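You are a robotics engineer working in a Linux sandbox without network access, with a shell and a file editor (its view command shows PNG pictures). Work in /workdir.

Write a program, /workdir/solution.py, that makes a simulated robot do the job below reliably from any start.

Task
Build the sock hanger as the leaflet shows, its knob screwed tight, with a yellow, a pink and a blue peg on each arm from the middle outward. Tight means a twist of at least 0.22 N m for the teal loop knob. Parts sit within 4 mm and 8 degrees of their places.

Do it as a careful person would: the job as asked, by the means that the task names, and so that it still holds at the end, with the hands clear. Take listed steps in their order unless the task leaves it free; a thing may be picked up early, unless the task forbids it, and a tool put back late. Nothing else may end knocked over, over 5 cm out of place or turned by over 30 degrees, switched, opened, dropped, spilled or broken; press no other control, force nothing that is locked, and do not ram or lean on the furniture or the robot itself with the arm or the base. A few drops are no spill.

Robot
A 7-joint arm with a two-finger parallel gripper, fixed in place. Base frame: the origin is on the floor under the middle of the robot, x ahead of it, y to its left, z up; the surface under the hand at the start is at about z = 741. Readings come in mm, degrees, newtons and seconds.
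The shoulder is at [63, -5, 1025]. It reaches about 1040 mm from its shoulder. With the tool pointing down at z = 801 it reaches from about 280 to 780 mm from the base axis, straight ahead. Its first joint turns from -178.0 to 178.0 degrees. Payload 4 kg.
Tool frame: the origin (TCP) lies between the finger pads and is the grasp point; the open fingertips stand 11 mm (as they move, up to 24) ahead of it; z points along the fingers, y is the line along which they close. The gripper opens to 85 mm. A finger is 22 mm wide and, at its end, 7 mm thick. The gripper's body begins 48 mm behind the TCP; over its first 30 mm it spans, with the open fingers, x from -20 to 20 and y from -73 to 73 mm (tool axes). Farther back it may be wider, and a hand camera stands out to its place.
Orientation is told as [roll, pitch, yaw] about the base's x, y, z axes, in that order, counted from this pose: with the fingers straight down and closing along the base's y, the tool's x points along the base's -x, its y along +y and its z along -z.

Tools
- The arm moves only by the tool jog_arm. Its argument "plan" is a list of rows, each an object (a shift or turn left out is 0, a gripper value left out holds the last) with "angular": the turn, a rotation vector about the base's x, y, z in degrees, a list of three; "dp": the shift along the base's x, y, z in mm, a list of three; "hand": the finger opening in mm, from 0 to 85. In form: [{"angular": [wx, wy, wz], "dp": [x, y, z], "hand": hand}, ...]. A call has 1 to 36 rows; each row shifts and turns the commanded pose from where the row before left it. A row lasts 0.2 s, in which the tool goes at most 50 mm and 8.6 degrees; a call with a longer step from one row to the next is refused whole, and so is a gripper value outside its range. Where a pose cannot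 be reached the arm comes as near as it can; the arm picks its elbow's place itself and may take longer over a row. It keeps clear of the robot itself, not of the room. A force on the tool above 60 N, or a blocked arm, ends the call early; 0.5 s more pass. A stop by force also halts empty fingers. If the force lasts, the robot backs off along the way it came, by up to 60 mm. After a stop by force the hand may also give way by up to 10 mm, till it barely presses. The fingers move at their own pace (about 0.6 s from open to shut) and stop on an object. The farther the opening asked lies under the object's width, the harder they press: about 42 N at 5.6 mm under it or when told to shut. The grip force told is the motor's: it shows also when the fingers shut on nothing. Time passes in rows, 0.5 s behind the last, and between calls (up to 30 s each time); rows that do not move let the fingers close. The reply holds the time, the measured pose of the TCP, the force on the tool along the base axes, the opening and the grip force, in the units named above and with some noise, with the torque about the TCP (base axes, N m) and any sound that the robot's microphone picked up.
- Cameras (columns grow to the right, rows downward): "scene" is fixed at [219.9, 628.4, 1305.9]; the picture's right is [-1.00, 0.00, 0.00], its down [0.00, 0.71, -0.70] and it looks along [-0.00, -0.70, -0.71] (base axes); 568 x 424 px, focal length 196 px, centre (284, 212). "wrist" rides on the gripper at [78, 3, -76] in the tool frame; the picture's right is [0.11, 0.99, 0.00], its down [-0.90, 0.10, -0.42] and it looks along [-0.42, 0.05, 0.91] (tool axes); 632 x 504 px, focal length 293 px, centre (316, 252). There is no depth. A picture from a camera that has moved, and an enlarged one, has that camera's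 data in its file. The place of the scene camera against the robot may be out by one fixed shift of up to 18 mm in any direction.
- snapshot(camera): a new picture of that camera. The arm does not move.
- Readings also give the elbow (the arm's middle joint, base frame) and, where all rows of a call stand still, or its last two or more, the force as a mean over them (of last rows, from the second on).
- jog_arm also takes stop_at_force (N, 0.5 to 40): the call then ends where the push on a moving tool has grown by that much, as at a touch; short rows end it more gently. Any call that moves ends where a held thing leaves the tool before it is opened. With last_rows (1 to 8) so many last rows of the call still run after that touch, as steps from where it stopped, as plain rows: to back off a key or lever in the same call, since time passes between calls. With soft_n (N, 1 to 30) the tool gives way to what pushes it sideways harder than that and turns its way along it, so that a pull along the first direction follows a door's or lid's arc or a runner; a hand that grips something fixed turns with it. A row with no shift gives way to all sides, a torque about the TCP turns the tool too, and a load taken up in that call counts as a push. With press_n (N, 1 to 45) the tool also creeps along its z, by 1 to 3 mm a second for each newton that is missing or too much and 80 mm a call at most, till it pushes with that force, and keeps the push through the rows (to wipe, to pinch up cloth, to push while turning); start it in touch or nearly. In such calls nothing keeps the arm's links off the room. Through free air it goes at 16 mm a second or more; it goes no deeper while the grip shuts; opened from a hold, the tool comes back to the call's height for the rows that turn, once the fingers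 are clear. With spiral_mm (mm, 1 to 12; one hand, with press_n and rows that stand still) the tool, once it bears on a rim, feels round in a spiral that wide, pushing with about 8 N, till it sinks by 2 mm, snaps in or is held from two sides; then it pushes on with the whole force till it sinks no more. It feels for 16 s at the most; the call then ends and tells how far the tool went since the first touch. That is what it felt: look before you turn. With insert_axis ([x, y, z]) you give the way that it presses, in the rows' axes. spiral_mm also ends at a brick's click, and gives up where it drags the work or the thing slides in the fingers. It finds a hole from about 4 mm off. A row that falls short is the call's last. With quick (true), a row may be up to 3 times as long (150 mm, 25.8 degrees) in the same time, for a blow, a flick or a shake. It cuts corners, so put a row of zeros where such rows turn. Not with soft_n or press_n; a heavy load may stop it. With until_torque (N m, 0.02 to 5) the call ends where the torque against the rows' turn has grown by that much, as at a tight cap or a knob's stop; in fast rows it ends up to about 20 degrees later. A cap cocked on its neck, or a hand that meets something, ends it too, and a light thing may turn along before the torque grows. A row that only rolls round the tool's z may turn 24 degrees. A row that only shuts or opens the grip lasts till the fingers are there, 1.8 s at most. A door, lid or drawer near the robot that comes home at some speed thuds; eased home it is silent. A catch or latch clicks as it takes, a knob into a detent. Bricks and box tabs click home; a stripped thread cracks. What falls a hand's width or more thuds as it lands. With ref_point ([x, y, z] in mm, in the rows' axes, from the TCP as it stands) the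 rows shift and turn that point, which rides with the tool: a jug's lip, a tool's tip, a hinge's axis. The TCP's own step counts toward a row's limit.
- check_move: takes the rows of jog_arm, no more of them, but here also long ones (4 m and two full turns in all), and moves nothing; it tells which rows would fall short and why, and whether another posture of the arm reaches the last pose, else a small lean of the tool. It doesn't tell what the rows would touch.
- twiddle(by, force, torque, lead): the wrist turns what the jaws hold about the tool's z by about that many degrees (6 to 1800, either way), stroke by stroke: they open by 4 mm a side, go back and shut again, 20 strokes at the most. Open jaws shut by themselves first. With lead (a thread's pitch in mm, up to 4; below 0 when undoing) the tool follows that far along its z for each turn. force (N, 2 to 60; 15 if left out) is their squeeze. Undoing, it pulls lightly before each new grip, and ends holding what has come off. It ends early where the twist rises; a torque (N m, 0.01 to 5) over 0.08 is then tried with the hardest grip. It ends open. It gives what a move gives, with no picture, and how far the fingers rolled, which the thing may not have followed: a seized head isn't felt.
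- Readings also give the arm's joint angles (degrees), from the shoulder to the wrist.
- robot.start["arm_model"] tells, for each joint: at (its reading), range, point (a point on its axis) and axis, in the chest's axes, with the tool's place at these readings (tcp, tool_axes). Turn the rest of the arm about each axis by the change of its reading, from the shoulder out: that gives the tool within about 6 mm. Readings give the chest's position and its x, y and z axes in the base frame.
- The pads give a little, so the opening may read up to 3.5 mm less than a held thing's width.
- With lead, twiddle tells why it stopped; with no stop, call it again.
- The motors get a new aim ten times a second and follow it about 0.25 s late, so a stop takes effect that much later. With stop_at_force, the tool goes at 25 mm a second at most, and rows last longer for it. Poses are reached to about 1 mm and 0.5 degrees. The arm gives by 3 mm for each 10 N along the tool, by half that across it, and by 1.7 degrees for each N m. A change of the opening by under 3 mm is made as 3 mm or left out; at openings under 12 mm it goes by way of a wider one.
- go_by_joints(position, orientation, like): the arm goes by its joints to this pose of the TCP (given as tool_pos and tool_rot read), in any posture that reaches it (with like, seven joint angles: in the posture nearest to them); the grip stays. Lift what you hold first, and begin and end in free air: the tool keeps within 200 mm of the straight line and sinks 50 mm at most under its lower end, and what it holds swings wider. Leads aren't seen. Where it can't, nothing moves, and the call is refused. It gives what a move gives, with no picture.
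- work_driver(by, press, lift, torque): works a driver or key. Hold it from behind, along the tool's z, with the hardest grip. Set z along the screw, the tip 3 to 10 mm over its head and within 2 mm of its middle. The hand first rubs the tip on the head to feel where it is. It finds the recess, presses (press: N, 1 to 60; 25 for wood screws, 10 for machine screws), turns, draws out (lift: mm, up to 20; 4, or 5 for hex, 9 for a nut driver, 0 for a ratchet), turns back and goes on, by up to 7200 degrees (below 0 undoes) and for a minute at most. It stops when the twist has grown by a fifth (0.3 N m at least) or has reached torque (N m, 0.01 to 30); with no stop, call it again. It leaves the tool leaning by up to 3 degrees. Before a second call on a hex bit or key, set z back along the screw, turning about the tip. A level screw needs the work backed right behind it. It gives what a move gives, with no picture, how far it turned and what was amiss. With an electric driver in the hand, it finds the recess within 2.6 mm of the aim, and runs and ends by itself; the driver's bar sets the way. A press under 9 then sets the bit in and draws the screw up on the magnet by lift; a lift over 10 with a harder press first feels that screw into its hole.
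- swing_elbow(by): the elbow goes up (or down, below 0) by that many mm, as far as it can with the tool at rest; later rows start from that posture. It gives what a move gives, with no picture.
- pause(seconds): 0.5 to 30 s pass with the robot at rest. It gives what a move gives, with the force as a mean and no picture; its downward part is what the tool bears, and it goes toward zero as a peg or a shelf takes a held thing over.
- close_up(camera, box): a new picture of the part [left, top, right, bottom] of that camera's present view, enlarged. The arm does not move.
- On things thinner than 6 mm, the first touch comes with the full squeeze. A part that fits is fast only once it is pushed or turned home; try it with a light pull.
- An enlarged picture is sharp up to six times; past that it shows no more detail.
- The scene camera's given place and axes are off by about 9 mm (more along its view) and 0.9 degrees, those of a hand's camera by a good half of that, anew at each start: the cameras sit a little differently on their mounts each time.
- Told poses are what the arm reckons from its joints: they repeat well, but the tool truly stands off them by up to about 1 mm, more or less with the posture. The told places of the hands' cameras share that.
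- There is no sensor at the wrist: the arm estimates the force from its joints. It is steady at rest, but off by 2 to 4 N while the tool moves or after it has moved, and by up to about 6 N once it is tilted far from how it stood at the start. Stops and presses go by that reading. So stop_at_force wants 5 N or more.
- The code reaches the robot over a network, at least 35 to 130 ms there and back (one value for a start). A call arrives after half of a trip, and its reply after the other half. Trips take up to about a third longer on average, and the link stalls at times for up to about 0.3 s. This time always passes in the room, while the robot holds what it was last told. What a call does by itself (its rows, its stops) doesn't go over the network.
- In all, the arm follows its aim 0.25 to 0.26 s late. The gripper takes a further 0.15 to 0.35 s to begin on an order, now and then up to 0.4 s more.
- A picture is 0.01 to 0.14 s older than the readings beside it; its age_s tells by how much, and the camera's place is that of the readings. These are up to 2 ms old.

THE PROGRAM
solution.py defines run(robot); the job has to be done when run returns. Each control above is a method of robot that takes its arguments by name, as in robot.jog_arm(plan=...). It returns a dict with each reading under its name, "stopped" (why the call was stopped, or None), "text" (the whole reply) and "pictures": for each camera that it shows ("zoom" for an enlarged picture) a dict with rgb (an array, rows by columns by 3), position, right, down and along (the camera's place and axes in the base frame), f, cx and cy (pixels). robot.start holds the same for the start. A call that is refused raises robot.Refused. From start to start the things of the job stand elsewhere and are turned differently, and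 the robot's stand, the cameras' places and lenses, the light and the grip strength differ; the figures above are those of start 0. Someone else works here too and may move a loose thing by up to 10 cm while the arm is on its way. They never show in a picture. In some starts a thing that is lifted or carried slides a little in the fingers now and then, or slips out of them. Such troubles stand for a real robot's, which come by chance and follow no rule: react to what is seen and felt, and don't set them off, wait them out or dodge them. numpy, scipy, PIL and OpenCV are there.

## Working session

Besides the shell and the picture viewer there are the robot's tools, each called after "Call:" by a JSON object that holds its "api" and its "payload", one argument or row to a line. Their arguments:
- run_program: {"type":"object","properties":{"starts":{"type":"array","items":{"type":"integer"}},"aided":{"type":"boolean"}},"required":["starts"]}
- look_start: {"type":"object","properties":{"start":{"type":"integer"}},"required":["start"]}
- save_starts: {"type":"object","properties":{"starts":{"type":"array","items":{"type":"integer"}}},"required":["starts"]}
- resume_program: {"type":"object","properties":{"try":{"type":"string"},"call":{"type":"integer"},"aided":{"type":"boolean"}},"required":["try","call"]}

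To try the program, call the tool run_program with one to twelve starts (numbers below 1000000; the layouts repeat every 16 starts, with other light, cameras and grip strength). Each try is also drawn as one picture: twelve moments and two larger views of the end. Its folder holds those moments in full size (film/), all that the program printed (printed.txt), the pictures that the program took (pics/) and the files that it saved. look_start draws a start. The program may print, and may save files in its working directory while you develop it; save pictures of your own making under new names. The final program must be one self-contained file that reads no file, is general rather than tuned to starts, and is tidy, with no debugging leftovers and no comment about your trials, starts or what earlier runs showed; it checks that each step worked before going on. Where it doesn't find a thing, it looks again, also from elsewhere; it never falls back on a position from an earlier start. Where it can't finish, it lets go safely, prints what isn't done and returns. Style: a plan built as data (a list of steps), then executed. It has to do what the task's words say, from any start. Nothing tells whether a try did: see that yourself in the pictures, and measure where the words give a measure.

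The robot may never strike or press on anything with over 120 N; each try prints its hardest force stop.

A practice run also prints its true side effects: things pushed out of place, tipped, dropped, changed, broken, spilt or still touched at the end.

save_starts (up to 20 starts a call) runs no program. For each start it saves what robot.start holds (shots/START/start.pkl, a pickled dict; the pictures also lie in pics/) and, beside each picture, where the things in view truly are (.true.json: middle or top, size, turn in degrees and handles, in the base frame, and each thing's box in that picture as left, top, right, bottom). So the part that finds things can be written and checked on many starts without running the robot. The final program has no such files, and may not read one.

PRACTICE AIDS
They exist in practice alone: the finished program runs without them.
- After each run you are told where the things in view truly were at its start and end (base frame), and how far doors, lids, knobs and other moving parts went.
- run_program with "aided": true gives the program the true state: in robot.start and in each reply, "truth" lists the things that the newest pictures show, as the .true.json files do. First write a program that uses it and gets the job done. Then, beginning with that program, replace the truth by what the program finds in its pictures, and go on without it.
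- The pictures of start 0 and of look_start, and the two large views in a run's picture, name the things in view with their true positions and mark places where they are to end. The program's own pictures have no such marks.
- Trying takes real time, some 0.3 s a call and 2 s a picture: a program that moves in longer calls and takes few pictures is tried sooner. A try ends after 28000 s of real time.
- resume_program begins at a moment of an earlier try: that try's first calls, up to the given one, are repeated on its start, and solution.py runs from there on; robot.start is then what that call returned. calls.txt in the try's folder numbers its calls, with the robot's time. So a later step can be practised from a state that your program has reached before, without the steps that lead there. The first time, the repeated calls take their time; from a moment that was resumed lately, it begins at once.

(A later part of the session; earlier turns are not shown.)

View /tmp/a.png

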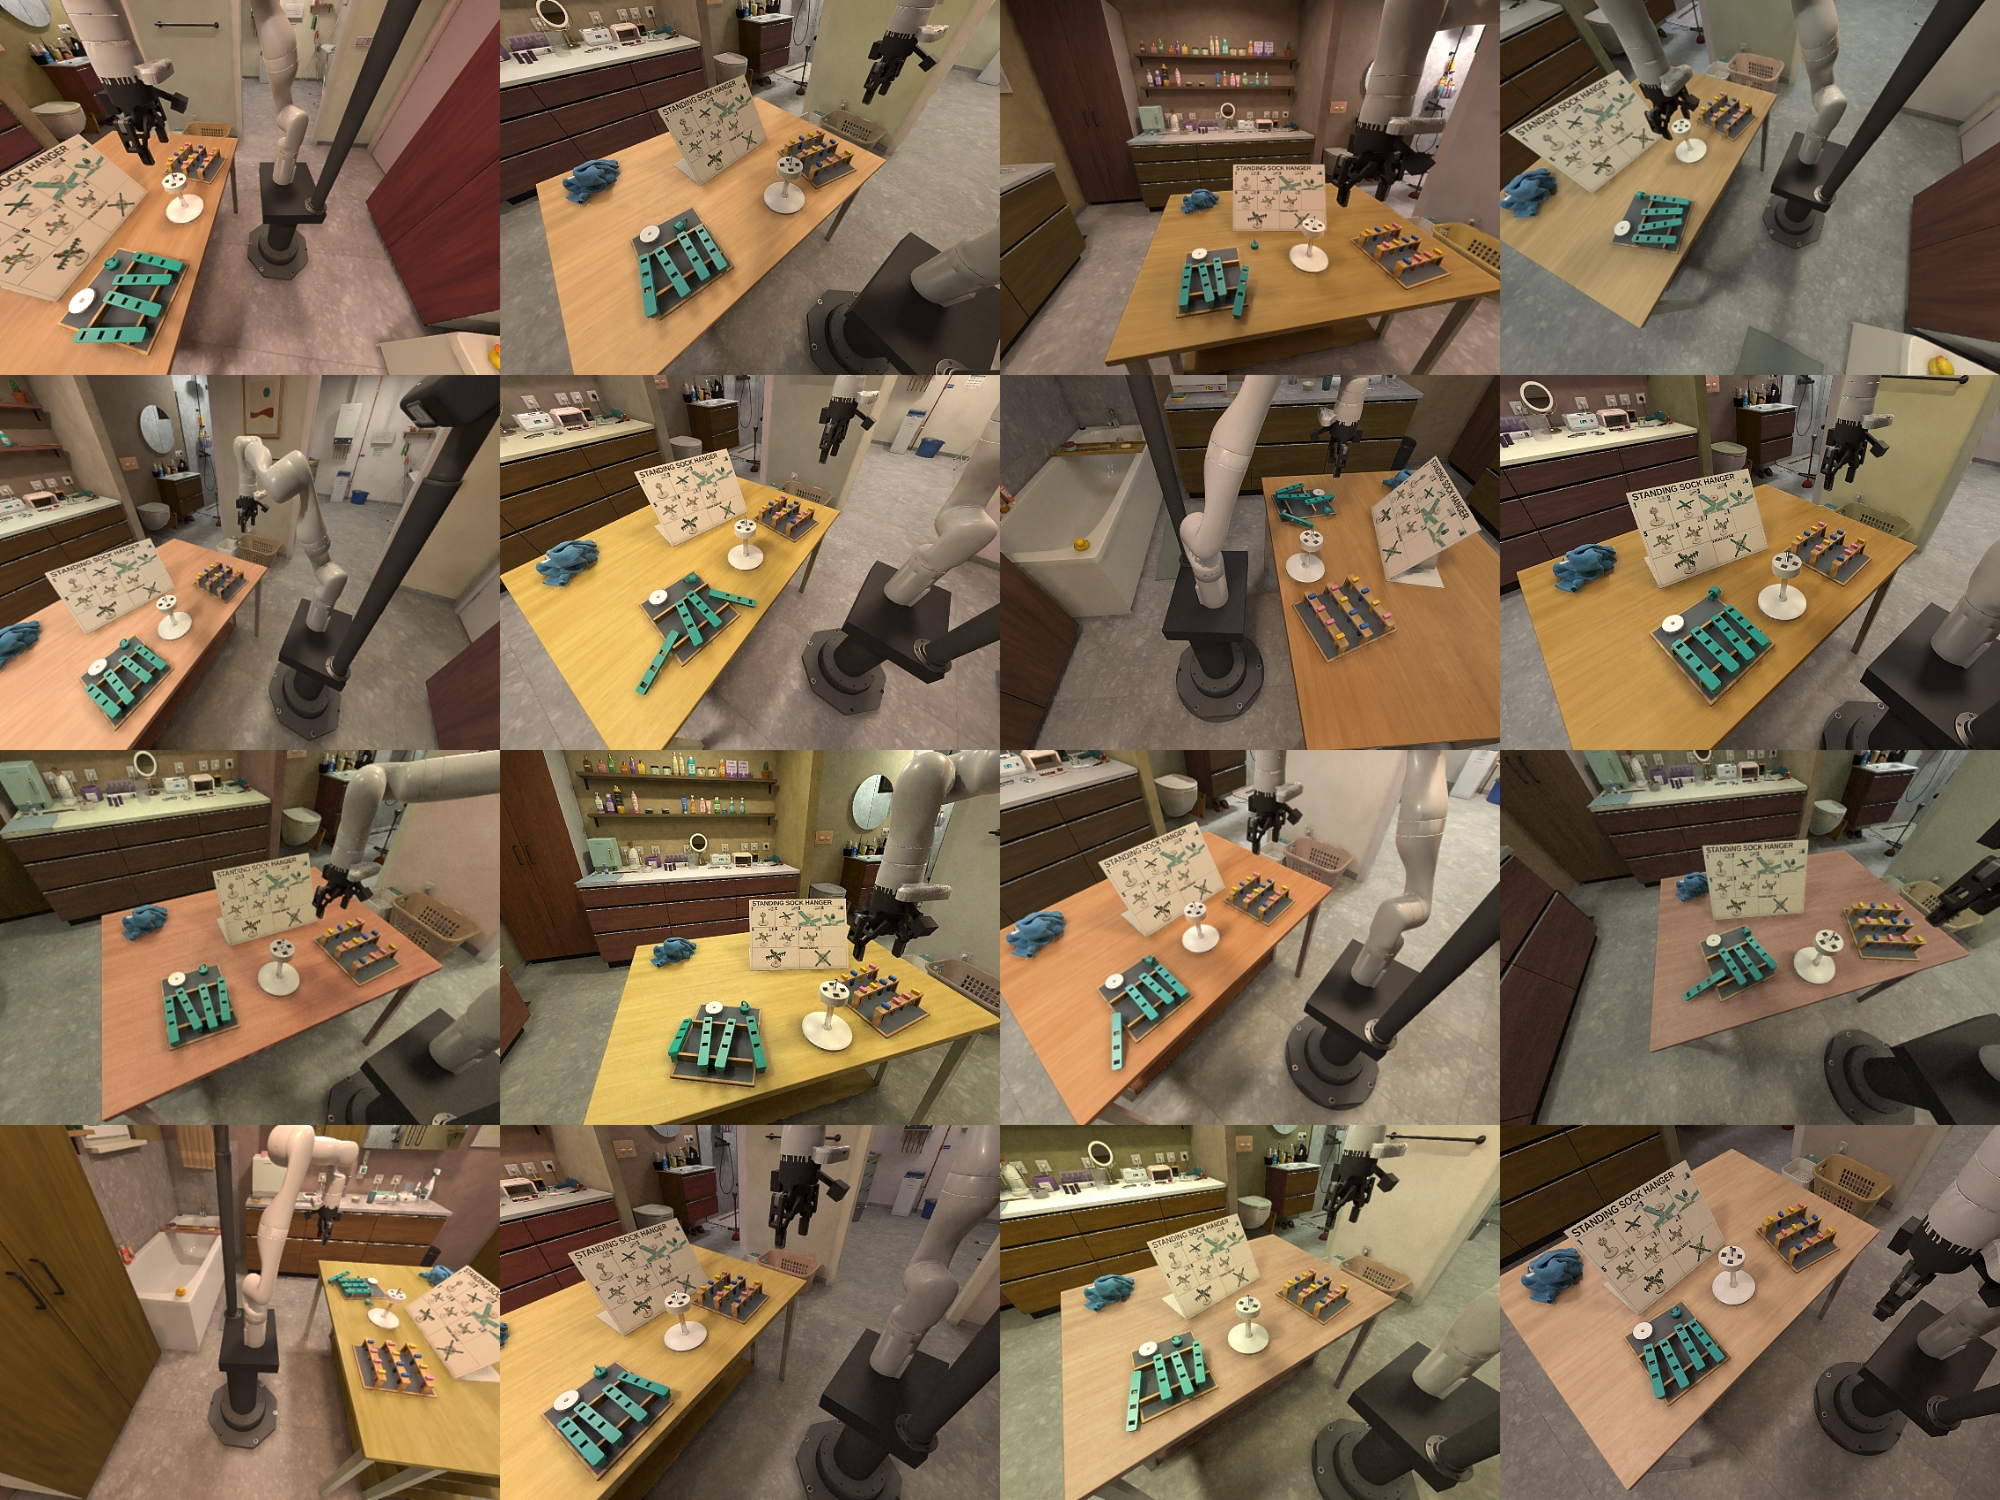

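View /tmp/b.png

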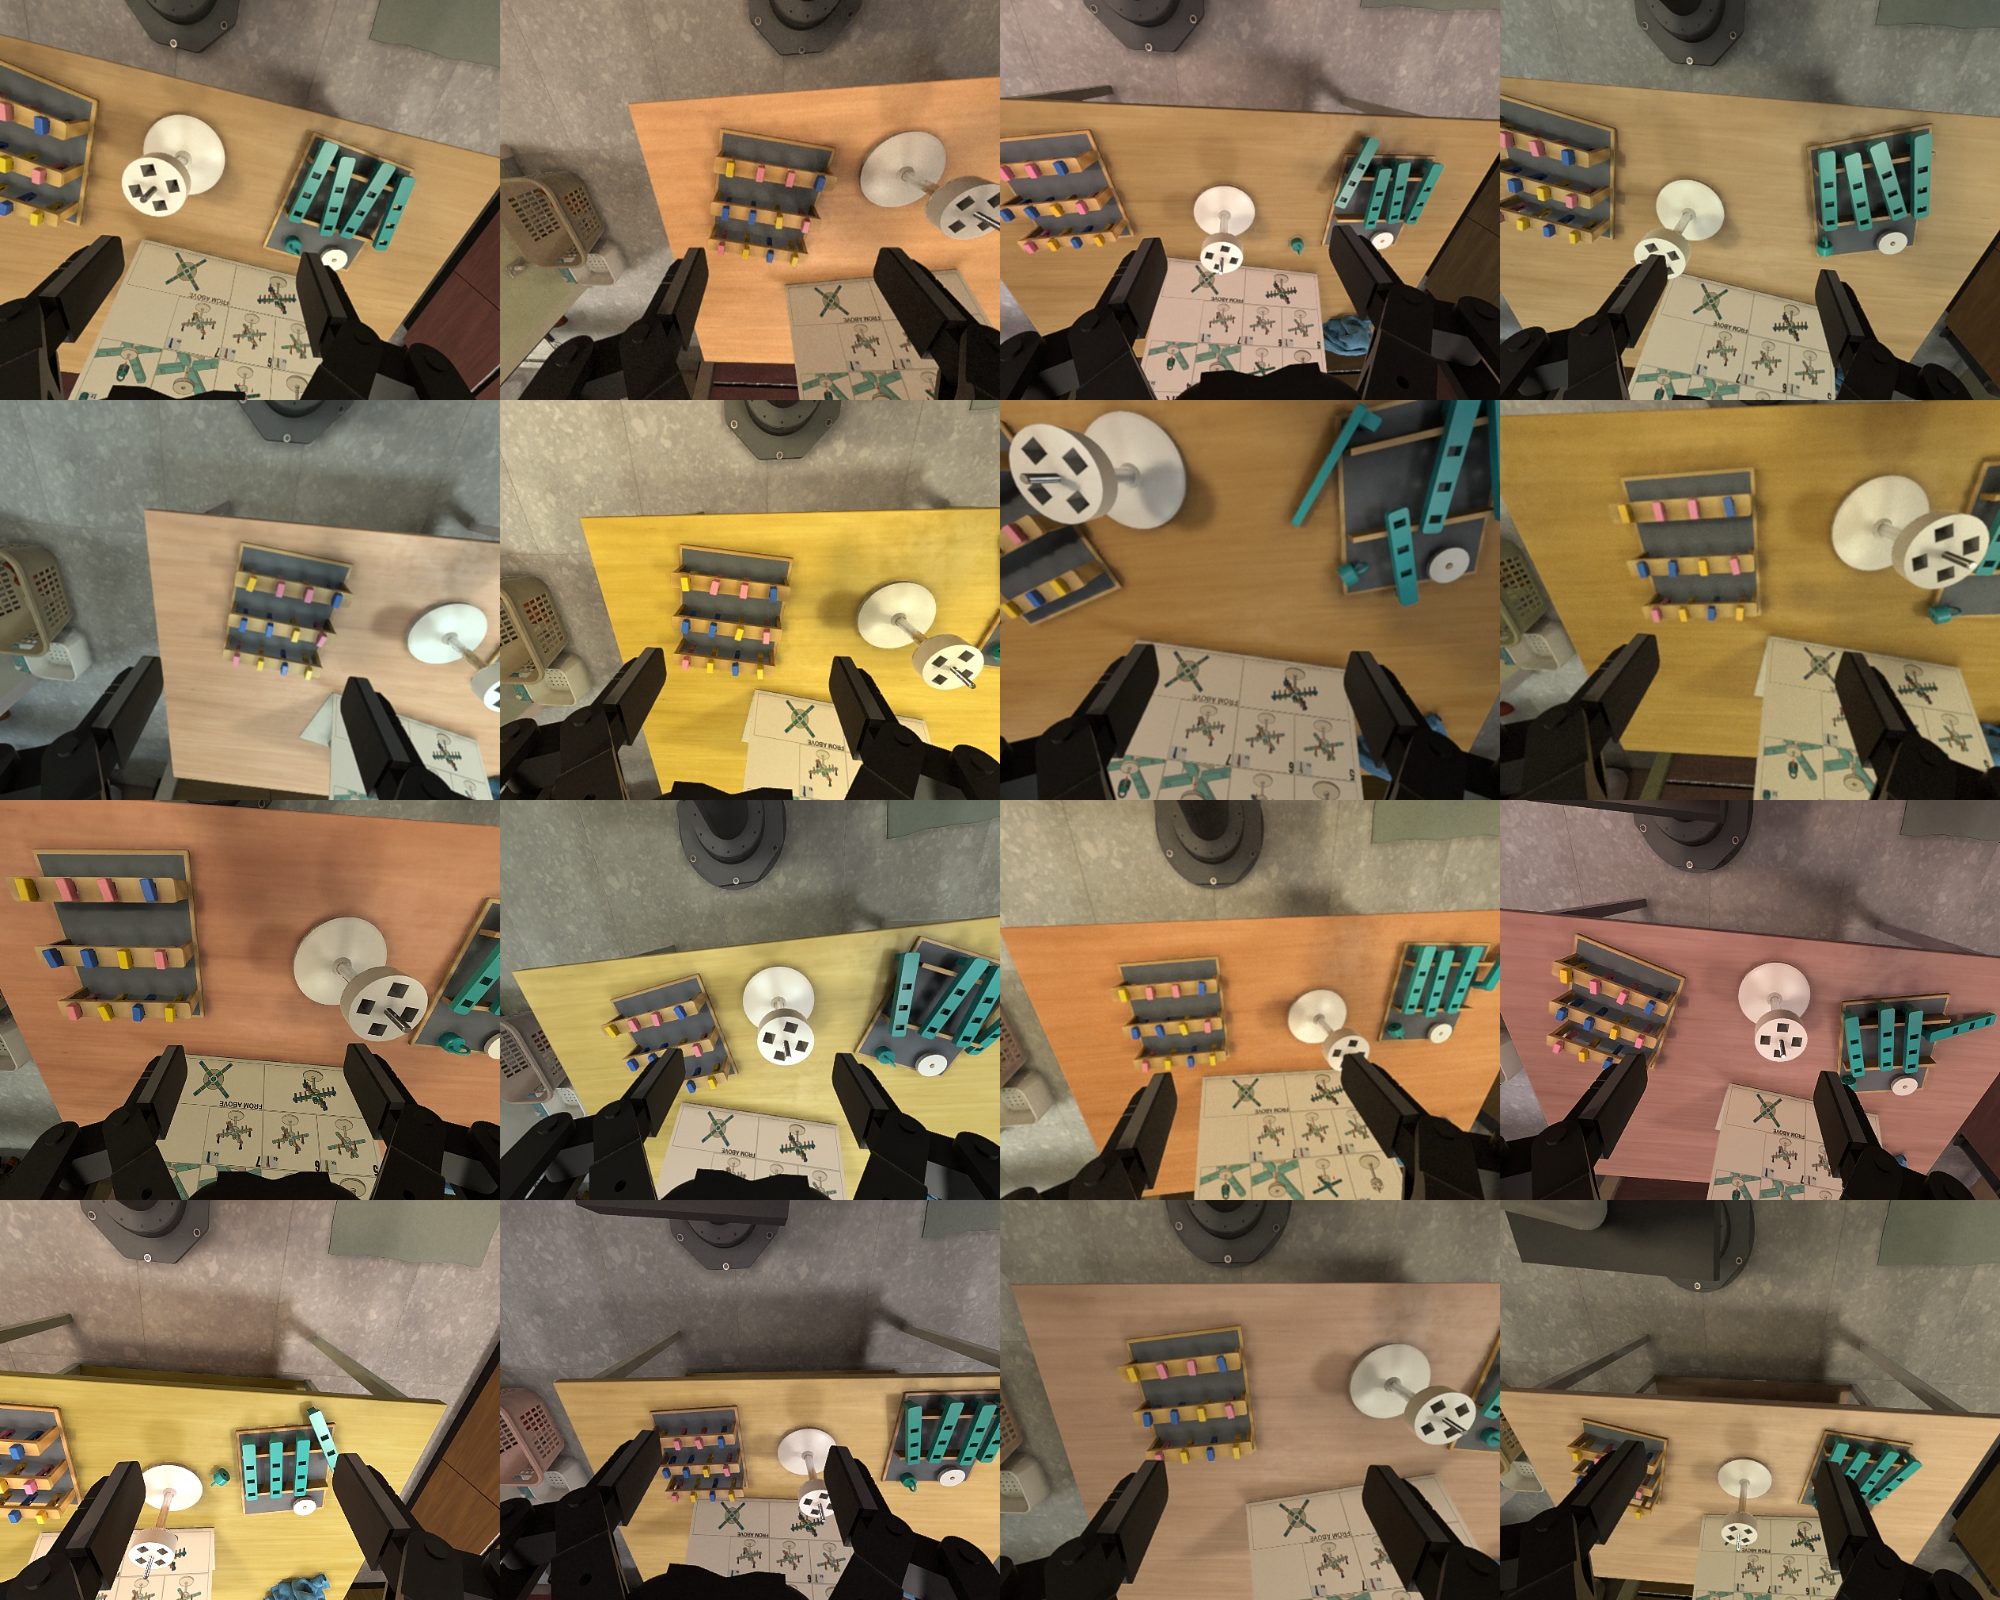

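```bash
cd /workdir && python3 -c "
import pickle,json,numpy as np,cv2
for i in range(16):
    T={}
    for c in ('scene','wrist'):
        for t in json.load(open(f'shots/{i}/pics/000_{c}.true.json'))['things']:
            T[(t['name'],tuple(t['centre']))]=t
    print(i,[([int(x) for x in t['centre']],int(t['yaw']),t['tilt']) for t in T.values() if 'arm' in t['name']], set(t['name'] for t in T.values())-{'sock hanger stand','teal hanger arm','white hub cover','teal loop knob','yellow hanging peg','pink hanging peg','blue hanging peg'})
"
cat > solution.py <<'E'
import numpy as np, pickle
def run(robot):
    s=robot.start
    print([k for k in s])
    print(s.get('truth'))
    r=robot.close_up(camera='scene',box=[275,160,400,255])
    r=robot.close_up(camera='scene',box=[280,170,340,215])
    r=robot.close_up(camera='scene',box=[335,170,395,215])
    print(r['text'])
    print({k:v for k,v in r['pictures']['zoom'].items() if k!='rgb'}, r['pictures']['zoom']['rgb'].shape)
    r=robot.jog_arm(plan=[{'dp':[0,0,10]}])
    print(r['text'], r.get('pictures',{}).keys())
    print(dir(robot))
E
```

```text
0 [([538, 578, 772], 1, 0), ([517, 518, 772], -13, 0), ([515, 463, 772], 0, 0), ([493, 413, 772], -13, 0)] set()
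1 [([533, 582, 778], -14, 0), ([524, 522, 778], 2, 0), ([526, 458, 778], -3, 0), ([515, 407, 776], -5, 5)] set()
2 [([556, 718, 772], -4, 0), ([549, 660, 772], 7, 0), ([560, 616, 772], 1, 0), ([498, 557, 770], -23, 10)] set()
3 [([452, 603, 777], 21, 0), ([464, 552, 777], 33, 0), ([488, 508, 777], 25, 0), ([492, 456, 777], 15, 0)] set()
4 [([595, 648, 780], 0, 0), ([588, 601, 780], -6, 0), ([590, 539, 780], 0, 0), ([579, 486, 780], -2, 0)] set()
5 [([509, 648, 761], 105, 13), ([523, 540, 780], -18, 0), ([523, 484, 780], -6, 0), ([488, 396, 761], -149, 13)] set()
6 [([350, 606, 761], 28, 0), ([362, 540, 761], 4, 0), ([479, 523, 759], -156, 2), ([373, 409, 751], -24, 96)] set()
7 [([399, 541, 769], 8, 0), ([406, 488, 769], 8, 0), ([408, 435, 769], 1, 0), ([416, 387, 769], 4, 0)] set()
8 [([522, 666, 779], -8, 3), ([532, 609, 781], 4, 0), ([513, 553, 781], -8, 0), ([511, 498, 781], -18, 0)] set()
9 [([582, 606, 745], -10, 16), ([541, 536, 762], -6, 0), ([526, 482, 762], -17, 0), ([522, 403, 757], 1, 7)] set()
10 [([507, 657, 751], 144, 13), ([538, 550, 770], -4, 0), ([542, 493, 770], 0, 0), ([530, 446, 770], -4, 0)] set()
11 [([483, 744, 752], 105, 13), ([520, 644, 772], 19, 0), ([521, 589, 772], 19, 0), ([546, 529, 772], 22, 0)] set()
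12 [([567, 481, 773], 26, 9), ([623, 435, 775], 3, 0), ([627, 382, 775], 3, 0), ([630, 329, 775], 3, 0)] set()
13 [([500, 687, 779], 7, 0), ([512, 647, 779], 9, 0), ([512, 583, 779], 7, 0), ([525, 525, 779], 20, 0)] set()
14 [([459, 733, 751], 160, 13), ([474, 652, 770], -6, 0), ([456, 603, 770], -4, 0), ([465, 548, 770], -18, 0)] set()
15 [([558, 668, 770], -21, 0), ([540, 618, 770], -12, 0), ([549, 557, 770], -11, 0), ([532, 512, 770], -4, 0)] set()
```

Call:
{"api": "run_program", "payload": {
  "starts": [9],
  "aided": true
}}

```text
start 9: the program ran to its end; ended at 1 s after 4 calls; force stops 0; side effects: none; picture: runs/003_start9/film.png
truly, at the start (base frame, mm): sock hanger stand middle [545.0, 180.0, 829.0], turned 30.0 degrees; teal hanger arm middle [582.0, 606.0, 745.0], turned -10.0 degrees; teal hanger arm middle [541.0, 536.0, 762.0], turned -6.0 degrees; teal hanger arm middle [526.0, 482.0, 762.0], turned -17.0 degrees; teal hanger arm middle [522.0, 403.0, 757.0], turned 1.0 degrees; white hub cover middle [680.0, 510.0, 753.0], turned 0.0 degrees; teal loop knob middle [661.0, 411.0, 763.0], turned 48.0 degrees; yellow hanging peg middle [729.0, -46.0, 780.0], turned 97.0 degrees; yellow hanging peg middle [585.0, -139.0, 780.0], turned -65.0 degrees; yellow hanging peg middle [636.0, -23.0, 780.0], turned -83.0 degrees; yellow hanging peg middle [701.0, 47.0, 780.0], turned 105.0 degrees; pink hanging peg middle [557.0, -46.0, 780.0], turned 97.0 degrees; pink hanging peg middle [742.0, -92.0, 780.0], turned 106.0 degrees; pink hanging peg middle [571.0, -92.0, 780.0], turned -71.0 degrees; pink hanging peg middle [623.0, 24.0, 780.0], turned 106.0 degrees; blue hanging peg middle [664.0, -116.0, 780.0], turned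 106.0 degrees
truly, at the end (base frame, mm): sock hanger stand middle [545.0, 180.0, 829.0], turned 30.0 degrees; teal hanger arm middle [582.0, 606.0, 745.0], turned -10.0 degrees; teal hanger arm middle [541.0, 536.0, 762.0], turned -6.0 degrees; teal hanger arm middle [526.0, 482.0, 762.0], turned -17.0 degrees; teal hanger arm middle [522.0, 403.0, 757.0], turned 1.0 degrees; white hub cover middle [680.0, 510.0, 753.0], turned 0.0 degrees; teal loop knob middle [661.0, 411.0, 763.0], turned 48.0 degrees; yellow hanging peg middle [729.0, -46.0, 780.0], turned 97.0 degrees; yellow hanging peg middle [585.0, -139.0, 780.0], turned -65.0 degrees; yellow hanging peg middle [636.0, -23.0, 780.0], turned -83.0 degrees; yellow hanging peg middle [701.0, 47.0, 780.0], turned 105.0 degrees; pink hanging peg middle [557.0, -46.0, 780.0], turned 97.0 degrees; pink hanging peg middle [742.0, -92.0, 780.0], turned 106.0 degrees; pink hanging peg middle [571.0, -92.0, 780.0], turned -71.0 degrees; pink hanging peg middle [623.0, 24.0, 780.0], turned 106.0 degrees; blue hanging peg middle [664.0, -116.0, 780.0], turned 106.0 degrees
g', 'centre': [729.0, -46.0, 780.0], 'size': [12.0, 24.0, 64.0], 'yaw': 97.0, 'tilt': 0, 'foot_top_z': [749.0, 812.0]}, {'name': 'yellow hanging peg', 'centre': [585.0, -139.0, 780.0], 'size': [12.0, 24.0, 64.0], 'yaw': -65.0, 'tilt': 0, 'foot_top_z': [749.0, 812.0]}, {'name': 'yellow hanging peg', 'centre': [636.0, -23.0, 780.0], 'size': [12.0, 24.0, 64.0], 'yaw': -83.0, 'tilt': 0, 'foot_top_z': [749.0, 812.0]}, {'name': 'yellow hanging peg', 'centre': [701.0, 47.0, 780.0], 'size': [12.0, 24.0, 64.0], 'yaw': 105.0, 'tilt': 0, 'foot_top_z': [749.0, 812.0]}, {'name': 'pink hanging peg', 'centre': [557.0, -46.0, 780.0], 'size': [12.0, 24.0, 64.0],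 'yaw': 97.0, 'tilt': 0, 'foot_top_z': [749.0, 812.0]}, {'name': 'pink hanging peg', 'centre': [742.0, -92.0, 780.0], 'size': [12.0, 24.0, 64.0], 'yaw': 106.0, 'tilt': 0, 'foot_top_z': [749.0, 812.0]}, {'name': 'pink hanging peg', 'centre': [571.0, -92.0, 780.0], 'size': [12.0, 24.0, 64.0], 'yaw': -71.0, 'tilt': 0, 'foot_top_z': [749.0, 812.0]}, {'name': 'pink hanging peg', 'centre': [623.0, 24.0, 780.0], 'size': [12.0, 24.0, 64.0], 'yaw': 106.0, 'tilt': 0, 'foot_top_z': [749.0, 812.0]}, {'name': 'blue hanging peg', 'centre': [664.0, -116.0, 780.0], 'size': [12.0, 24.0, 64.0], 'yaw': 106.0, 'tilt': 0, 'foot_top_z': [749.0, 812.0]}]
9.42 times; it has an f, cx and cy of its own
{'position': array([  77. ,  495.1, 1304.1]), 'right': array([-0.1817, -0.9834,  0.    ]), 'down': array([-0.4492,  0.083 , -0.8896]), 'along': array([ 0.8748, -0.1616, -0.4568]), 'f': 2528.1, 'cx': -479.2, 'cy': 395.7, 'age_s': 0.085} (424, 568, 3)
time: 1.0
tool_pos: [466.5, 144.9, 1057.3]
tool_rot: [-0.1, 0.1, -0.1]
ft_force: [1.6, 0.3, -0.8]
wrist_torque: [-0.31, 0.27, -0.09]
opening: 85.1
grasp_force: 0.0
joint angles: [-13.6, 24.3, -50.3, 82.8, 18.6, 81.7, 143.0]
elbow: [221.9, -47.0, 1410.0]
joints allow a turn about the tool's z of: [340.0, -70.0]
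chest position: [-0.0, 0.2, 1024.7]
chest axes: [[1.0, 0.0, 0.0], [0.0, 1.0, 0.0], [0.0, 0.0, 1.0]] dict_keys([])
['Refused', '__class__', '__copy__', '__deepcopy__', '__delattr__', '__dict__', '__dir__', '__doc__', '__eq__', '__firstlineno__', '__format__', '__ge__', '__getattr__', '__getattribute__', '__getstate__', '__gt__', '__hash__', '__init__', '__init_subclass__', '__le__', '__lt__', '__module__', '__ne__', '__new__', '__reduce__', '__reduce_ex__', '__repr__', '__setattr__', '__sizeof__', '__static_attributes__', '__str__', '__subclasshook__', '__weakref__', '_answer', '_n', 'start']
```

```bash
cd /workdir && ls -R runs/003_start9 | head -40; cat runs/003_start9/calls.txt; python3 -c "
import cv2,glob,numpy as np
fs=sorted(glob.glob('runs/003_start9/pics/*zoom*.png'))
print(fs)
ims=[cv2.imread(f) for f in fs]
print([i.shape for i in ims])
ims=[cv2.resize(i,(568,424)) for i in ims]
cv2.imwrite('/tmp/a.png',np.vstack([cv2.resize(ims[0],(1136,848),interpolation=cv2.INTER_CUBIC),np.hstack(ims[1:])]))
"
```

```text
runs/003_start9:
calls.txt
film
film.png
pics
printed.txt
solution.py

runs/003_start9/film:
00_0s.png
01_0s.png
02_0s.png
03_0s.png
04_0s.png
05_0s.png
06_1s.png
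07_1s.png
08_1s.png
09_1s.png
10_1s.png
11_1s.png

runs/003_start9/pics:
000_scene.json
000_scene.png
000_wrist.json
000_wrist.png
001_zoom.json
001_zoom.png
002_zoom.json
002_zoom.png
003_zoom.json
003_zoom.png
1 0.1 s close_up
2 0.1 s close_up
3 0.2 s close_up
4 1.0 s jog_arm
['runs/003_start9/pics/001_zoom.png', 'runs/003_start9/pics/002_zoom.png', 'runs/003_start9/pics/003_zoom.png']
[(424, 568, 3), (424, 568, 3), (424, 568, 3)]
```

View /tmp/a.png

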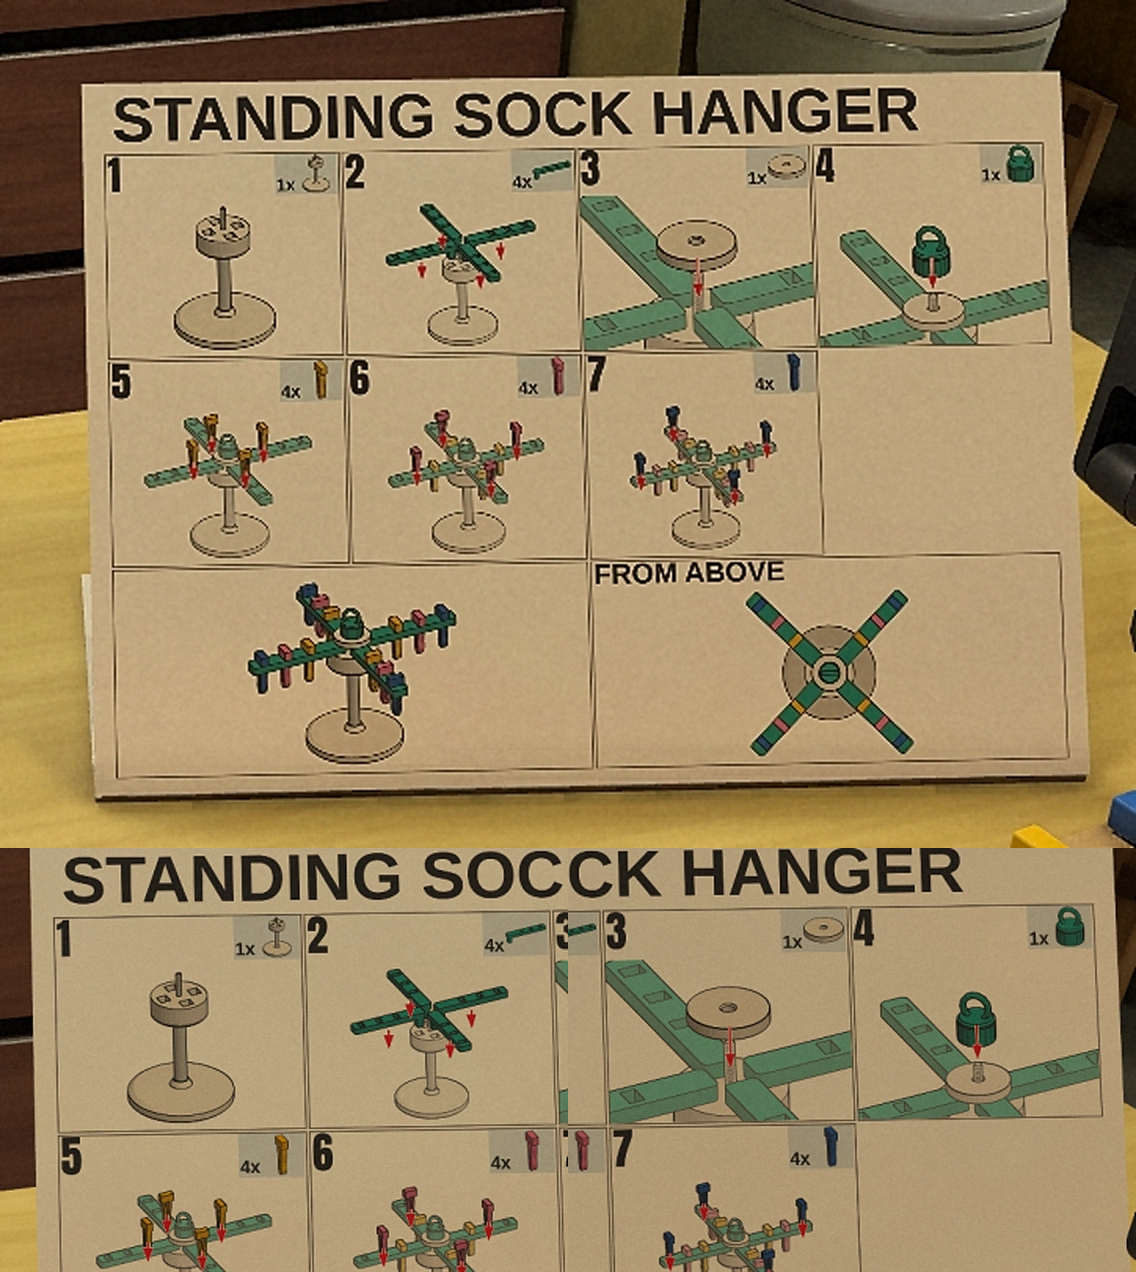

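Call:
{"api": "save_starts", "payload": {
  "starts": [16,17,18,19,20,21,22,23,24,25,26,27,28,29,30,31,38,1606,500006,1605]
}}

```text
shots/16: start.pkl, pics/000_scene.true.json, pics/000_wrist.true.json
shots/17: start.pkl, pics/000_scene.true.json, pics/000_wrist.true.json
shots/18: start.pkl, pics/000_scene.true.json, pics/000_wrist.true.json
shots/19: start.pkl, pics/000_scene.true.json, pics/000_wrist.true.json
shots/20: start.pkl, pics/000_scene.true.json, pics/000_wrist.true.json
shots/21: start.pkl, pics/000_scene.true.json, pics/000_wrist.true.json
shots/22: start.pkl, pics/000_scene.true.json, pics/000_wrist.true.json
shots/23: start.pkl, pics/000_scene.true.json, pics/000_wrist.true.json
shots/24: start.pkl, pics/000_scene.true.json, pics/000_wrist.true.json
shots/25: start.pkl, pics/000_scene.true.json, pics/000_wrist.true.json
shots/26: start.pkl, pics/000_scene.true.json, pics/000_wrist.true.json
shots/27: start.pkl, pics/000_scene.true.json, pics/000_wrist.true.json
shots/28: start.pkl, pics/000_scene.true.json, pics/000_wrist.true.json
shots/29: start.pkl, pics/000_scene.true.json, pics/000_wrist.true.json
shots/30: start.pkl, pics/000_scene.true.json, pics/000_wrist.true.json
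shots/31: start.pkl, pics/000_scene.true.json, pics/000_wrist.true.json
shots/38: start.pkl, pics/000_scene.true.json, pics/000_wrist.true.json
shots/1606: start.pkl, pics/000_scene.true.json, pics/000_wrist.true.json
shots/500006: start.pkl, pics/000_scene.true.json, pics/000_wrist.true.json
shots/1605: start.pkl, pics/000_scene.true.json, pics/000_wrist.true.json
```

```bash
cd /workdir && python3 -c "
import pickle,json,numpy as np,cv2
for i in [1,17,2,18,5,21,1605,6,22,38,1606,500006,12,28]:
    T={}
    for c in ('scene','wrist'):
        for t in json.load(open(f'shots/{i}/pics/000_{c}.true.json'))['things']:
            T[(t['name'],tuple(t['centre']))]=t
    s=pickle.load(open(f'shots/{i}/start.pkl','rb'))
    print(i,[([int(x) for x in t['centre']],int(t['yaw']),t['tilt']) for t in T.values() if 'peg' not in t['name']], [t['size'][2] for t in T.values() if 'stand' in t['name']], s['tool_pos'], s['pictures']['wrist']['f'],s['pictures']['wrist']['rgb'].shape)
"
```

```text
1 [([524, 89, 847], 6, 0), ([533, 582, 778], -14, 0), ([524, 522, 778], 2, 0), ([526, 458, 778], -3, 0), ([515, 407, 776], -5, 5), ([681, 526, 769], 37, 0), ([647, 432, 773], 109, 88)] [201.0] [456.1, -161.9, 1078.0] 261.2 (504, 632, 3)
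17 [([524, 89, 847], 6, 0), ([533, 582, 778], -14, 0), ([524, 522, 778], 2, 0), ([526, 458, 778], -3, 0), ([515, 407, 776], -5, 5), ([681, 526, 769], 37, 0), ([647, 432, 773], 109, 88)] [201.0] [458.0, -40.6, 1076.6] 282.9 (504, 632, 3)
2 [([590, 281, 836], -66, 0), ([556, 718, 772], -4, 0), ([549, 660, 772], 7, 0), ([560, 616, 772], 1, 0), ([498, 557, 770], -23, 10), ([695, 676, 763], 34, 0), ([701, 459, 764], -1, 0)] [189.0] [380.7, 323.7, 1117.0] 286.1 (504, 632, 3)
18 [([590, 281, 836], -66, 0), ([556, 718, 772], -4, 0), ([549, 660, 772], 7, 0), ([560, 616, 772], 1, 0), ([498, 557, 770], -23, 10), ([695, 676, 763], 34, 0), ([701, 459, 764], -1, 0)] [189.0] [418.3, 192.6, 1089.9] 289.9 (504, 632, 3)
5 [([584, 210, 845], 109, 0), ([509, 648, 761], 105, 13), ([523, 540, 780], -18, 0), ([523, 484, 780], -6, 0), ([488, 396, 761], -149, 13), ([676, 542, 770], -77, 0), ([653, 434, 775], -126, 88)] [193.0] [456.0, -62.3, 1090.1] 293.6 (504, 632, 3)
21 [([584, 210, 845], 109, 0), ([508, 648, 761], 105, 13), ([523, 540, 780], -18, 0), ([523, 485, 780], -6, 0), ([488, 396, 761], -149, 13), ([675, 543, 770], -77, 0), ([652, 435, 775], -126, 88)] [193.0] [384.2, -253.9, 1136.6] 319.1 (504, 632, 3)
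1605 [([584, 210, 845], 109, 0), ([508, 648, 761], 105, 13), ([523, 540, 780], -18, 0), ([523, 485, 780], -6, 0), ([488, 396, 761], -149, 13), ([675, 543, 770], -77, 0), ([652, 435, 775], -126, 88)] [193.0] [362.6, 273.5, 1139.2] 265.6 (504, 632, 3)
6 [([379, 140, 826], 168, 0), ([350, 606, 761], 28, 0), ([362, 540, 761], 4, 0), ([479, 523, 759], -156, 2), ([373, 409, 751], -24, 96), ([490, 604, 752], -2, 0), ([501, 465, 756], -77, 87)] [192.0] [446.6, 309.9, 1043.9] 314.6 (504, 632, 3)
22 [([379, 140, 826], 168, 0), ([350, 606, 761], 28, 0), ([362, 540, 761], 4, 0), ([479, 523, 759], -156, 2), ([373, 409, 751], -24, 96), ([490, 604, 752], -2, 0), ([501, 465, 756], -77, 87)] [192.0] [426.6, -309.4, 1082.9] 293.2 (504, 632, 3)
38 [([379, 140, 826], 168, 0), ([362, 540, 761], 4, 0), ([479, 523, 759], -156, 2), ([373, 409, 751], -24, 96), ([490, 604, 752], -2, 0), ([501, 464, 756], -77, 87)] [192.0] [500.0, -213.1, 1016.1] 256.8 (504, 632, 3)
1606 [([379, 140, 826], 168, 0), ([350, 606, 761], 28, 0), ([362, 540, 761], 4, 0), ([479, 523, 759], -156, 2), ([373, 409, 751], -24, 96), ([490, 604, 752], -2, 0), ([501, 465, 756], -77, 87)] [192.0] [278.0, 253.8, 1114.0] 262.0 (504, 632, 3)
500006 [([379, 140, 826], 168, 0), ([350, 606, 761], 28, 0), ([362, 540, 761], 4, 0), ([479, 523, 759], -156, 2), ([373, 409, 751], -24, 96), ([490, 604, 752], -2, 0), ([501, 465, 756], -77, 87)] [192.0] [416.8, -257.2, 1082.4] 317.0 (504, 632, 3)
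12 [([699, 152, 841], -106, 0), ([567, 481, 773], 26, 9), ([623, 435, 775], 3, 0), ([627, 382, 775], 3, 0), ([630, 329, 775], 3, 0), ([765, 464, 766], -56, 0), ([673, 259, 761], 46, 90)] [191.0] [347.7, 299.4, 1087.4] 303.4 (504, 632, 3)
28 [([699, 152, 841], -106, 0), ([567, 481, 773], 26, 9), ([623, 435, 775], 3, 0), ([627, 382, 775], 3, 0), ([630, 329, 775], 3, 0), ([765, 464, 766], -56, 0), ([673, 259, 761], 46, 90)] [191.0] [340.5, 308.7, 1038.4] 317.8 (504, 632, 3)
```

```bash
cd /workdir && mkdir -p dev && cat > dev/base.py <<'E'
import numpy as np, pickle, time, os
from scipy.spatial.transform import Rotation as Rot
R0=np.diag([-1.,1,-1])
def rot_of(rpy): return Rot.from_euler('xyz',rpy,degrees=True).as_matrix()@R0
def rpy_of(R): return Rot.from_matrix(R@R0).as_euler('xyz',degrees=True)
class Arm:
    def __init__(s,robot):
        s.robot=robot; s.r=robot.start; s.p=np.array(s.r['tool_pos']); s.R=rot_of(s.r['tool_rot']); s.log=[]
    def go(s,p,R,hand=None,step=40,**kw):
        p=np.array(p,float)
        dp=p-s.p; w=Rot.from_matrix(R@s.R.T).as_rotvec(degrees=True)
        n=int(max(1,np.ceil(np.linalg.norm(dp)/step),np.ceil(np.linalg.norm(w)/8)))
        row={'dp':list(dp/n),'angular':list(w/n)}
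        if hand is not None: row['hand']=hand
        s.r=s.robot.jog_arm(plan=[row]*n,**kw)
        s.p=np.array(s.r['tool_pos']); s.R=rot_of(s.r['tool_rot'])
        print('go',p.round(1),'err',(s.p-p).round(2),Rot.from_matrix(s.R@R.T).as_rotvec(degrees=True).round(2),s.r['joint angles'],s.r['stopped'],s.r['ft_force'])
        return s.r
    def snap(s,tag):
        r=s.robot.snapshot(camera='wrist'); s.log.append((tag,r,s.r)); s.pic=r['pictures']['wrist']; return r
    def zoom(s,tag,P,rad):
        c=s.pic; d=np.array(P)-c['position']; z=d@c['along']; u=c['cx']+c['f']*(d@c['right'])/z; v=c['cy']+c['f']*(d@c['down'])/z
        h=rad*c['f']/z; w=h*632/504
        try:
            r=s.robot.close_up(camera='wrist',box=[int(max(0,u-w)),int(max(0,v-h)),int(min(632,u+w)),int(min(504,v+h))]); s.log.append((tag,r,s.r)); return r
        except s.robot.Refused as e: print('refused',e)
    def aim(s,P,dist,R):
        ax=R@np.array([-0.2,0.0,0.98]); cam=np.array(P)-dist*ax
        return cam-R@np.array([78,3,-76.])
    def save(s): pickle.dump(s.log,open('log.pkl','wb'))
E
cat dev/base.py > solution.py; cat >> solution.py <<'E'
def run(robot):
    print(os.getcwd(), os.path.exists('/workdir/dev/base.py'), os.cpu_count())
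    a=Arm(robot); T=robot.start['truth']
    g=lambda n:[np.array(t['centre']) for t in T if n in t['name']]
    st=g('stand')[0]; hub=st+[0,0,65]
    t0=time.time()
    for yaw,pitch in ((0,0),(-80,0),(-160,0)):
        R=rot_of([0,pitch,yaw]); a.go(a.aim(hub,200,R),R); r=a.snap('hub'); a.zoom('hubz',hub,55)
    print(r['text'],list(r))
    print(time.time()-t0)
    pg=g('peg')[2]
    for yaw,pitch in ((-160,0),(-70,0),(-10,-20)):
        R=rot_of([0,pitch,yaw]); p=a.aim(pg,300,R); p[2]=max(p[2],990); a.go(p,R); a.snap('peg'); a.zoom('pegz',pg,60)
    kn=g('knob')[0]
    for yaw,pitch in ((20,0),(-60,0),(-150,0)):
        R=rot_of([0,pitch,yaw]); p=a.aim(kn,300,R); p[2]=max(p[2],990); a.go(p,R); a.snap('knob'); a.zoom('knobz',kn,35); a.zoom('coverz',g('cover')[0],45); a.zoom('armz',g('arm')[3],90)
    print(robot.check_move(plan=[{'dp':[300,300,-200]}])); 
    print(robot.check_move(plan=[{'angular':[0,0,-200]},{'angular':[0,0,-100]}])); 
    print(time.time()-t0)
    a.save()
E
```

```text
(no output)
```

Call:
{"api": "run_program", "payload": {
  "starts": [6],
  "aided": true
}}

```text
start 6: the program ran to its end; ended at 31 s after 35 calls; force stops 0; side effects: none; picture: runs/005_start6/film.png
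truly, at the start (base frame, mm): sock hanger stand middle [379.0, 140.0, 826.0], turned 168.0 degrees; teal hanger arm middle [350.0, 606.0, 761.0], turned 28.0 degrees; teal hanger arm middle [362.0, 540.0, 761.0], turned 4.0 degrees; teal hanger arm middle [479.0, 523.0, 759.0], turned -156.0 degrees; teal hanger arm middle [373.0, 409.0, 751.0], turned -24.0 degrees; white hub cover middle [490.0, 604.0, 752.0], turned -2.0 degrees; teal loop knob middle [501.0, 465.0, 756.0], turned -77.0 degrees; yellow hanging peg middle [561.0, -50.0, 779.0], turned 115.0 degrees; yellow hanging peg middle [434.0, -161.0, 779.0], turned 115.0 degrees; yellow hanging peg middle [468.0, -41.0, 779.0], turned 115.0 degrees; yellow hanging peg middle [521.0, 36.0, 779.0], turned 115.0 degrees; pink hanging peg middle [394.0, -75.0, 779.0], turned 115.0 degrees; pink hanging peg middle [581.0, -93.0, 779.0], turned 115.0 degrees; pink hanging peg middle [414.0, -118.0, 779.0], turned 115.0 degrees; pink hanging peg middle [448.0, 2.0, 779.0], turned -65.0 degrees; blue hanging peg middle [508.0, -127.0, 779.0], turned 110.0 degrees
truly, at the end (base frame, mm): sock hanger stand middle [379.0, 140.0, 826.0], turned 168.0 degrees; teal hanger arm middle [350.0, 606.0, 761.0], turned 28.0 degrees; teal hanger arm middle [362.0, 540.0, 761.0], turned 4.0 degrees; teal hanger arm middle [479.0, 523.0, 759.0], turned -156.0 degrees; teal hanger arm middle [373.0, 409.0, 751.0], turned -24.0 degrees; white hub cover middle [490.0, 604.0, 752.0], turned -2.0 degrees; teal loop knob middle [501.0, 465.0, 756.0], turned -77.0 degrees; yellow hanging peg middle [561.0, -50.0, 779.0], turned 115.0 degrees; yellow hanging peg middle [434.0, -161.0, 779.0], turned 115.0 degrees; yellow hanging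 peg middle [468.0, -41.0, 779.0], turned 115.0 degrees; yellow hanging peg middle [521.0, 36.0, 779.0], turned 115.0 degrees; pink hanging peg middle [394.0, -75.0, 779.0], turned 115.0 degrees; pink hanging peg middle [581.0, -93.0, 779.0], turned 115.0 degrees; pink hanging peg middle [414.0, -118.0, 779.0], turned 115.0 degrees; pink hanging peg middle [448.0, 2.0, 779.0], turned -65.0 degrees; blue hanging peg middle [508.0, -127.0, 779.0], turned 110.0 degrees
d (1 is at the shoulder); short by 1.0 mm and 13.0 degrees; another posture of the arm reaches the last pose)', 'truth': [{'name': 'sock hanger stand', 'centre': [379.0, 140.0, 826.0], 'size': [143.0, 143.0, 192.0], 'yaw': 168.0, 'tilt': 0, 'foot_top_z': [730.0, 922.0]}, {'name': 'teal hanger arm', 'centre': [350.0, 606.0, 761.0], 'size': [152.0, 25.0, 34.0], 'yaw': 28.0, 'tilt': 0, 'foot_top_z': [744.0, 778.0]}, {'name': 'teal hanger arm', 'centre': [362.0, 540.0, 761.0], 'size': [152.0, 25.0, 34.0], 'yaw': 4.0, 'tilt': 0, 'foot_top_z': [744.0, 778.0]}, {'name': 'teal hanger arm', 'centre': [479.0, 523.0, 759.0], 'size': [152.0, 25.0, 34.0], 'yaw': -156.0, 'tilt': 2, 'foot_top_z': [739.0, 779.0]}, {'name': 'teal hanger arm', 'centre': [373.0, 409.0, 751.0], 'size': [152.0, 25.0, 34.0], 'yaw': -24.0, 'tilt': 96, 'foot_top_z': [730.0, 771.0]}, {'name': 'white hub cover', 'centre': [490.0, 604.0, 752.0], 'size': [54.0, 54.0, 9.0], 'yaw': -2.0, 'tilt': 0, 'foot_top_z': [747.0, 756.0]}, {'name': 'teal loop knob', 'centre': [501.0, 465.0, 756.0], 'size': [32.0, 32.0, 44.0], 'yaw': -77.0, 'tilt': 87, 'foot_top_z': [739.0, 774.0]}, {'name': 'yellow hanging peg', 'centre': [561.0, -50.0, 779.0], 'size': [11.0, 24.0, 63.0], 'yaw': 115.0, 'tilt': 0, 'foot_top_z': [747.0, 810.0]}, {'name': 'yellow hanging peg', 'centre':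 [434.0, -161.0, 779.0], 'size': [11.0, 24.0, 63.0], 'yaw': 115.0, 'tilt': 0, 'foot_top_z': [747.0, 810.0]}, {'name': 'yellow hanging peg', 'centre': [468.0, -41.0, 779.0], 'size': [11.0, 24.0, 63.0], 'yaw': 115.0, 'tilt': 0, 'foot_top_z': [747.0, 810.0]}, {'name': 'yellow hanging peg', 'centre': [521.0, 36.0, 779.0], 'size': [11.0, 24.0, 63.0], 'yaw': 115.0, 'tilt': 0, 'foot_top_z': [747.0, 810.0]}, {'name': 'pink hanging peg', 'centre': [394.0, -75.0, 779.0], 'size': [11.0, 24.0, 63.0], 'yaw': 115.0, 'tilt': 0, 'foot_top_z': [747.0, 810.0]}, {'name': 'pink hanging peg', 'centre': [581.0, -93.0, 779.0], 'size': [11.0, 24.0, 63.0], 'yaw': 115.0, 'tilt': 0, 'foot_top_z': [747.0, 810.0]}, {'name': 'pink hanging peg', 'centre': [414.0, -118.0, 779.0], 'size': [11.0, 24.0, 63.0], 'yaw': 115.0, 'tilt': 0, 'foot_top_z': [747.0, 810.0]}, {'name': 'pink hanging peg', 'centre': [448.0, 2.0, 779.0], 'size': [11.0, 24.0, 63.0], 'yaw': -65.0, 'tilt': 0, 'foot_top_z': [747.0, 810.0]}, {'name': 'blue hanging peg', 'centre': [508.0, -127.0, 779.0], 'size': [11.0, 24.0, 63.0], 'yaw': 110.0, 'tilt': 0, 'foot_top_z': [747.0, 810.0]}], 'pictures': {}}
34.03561282157898
```

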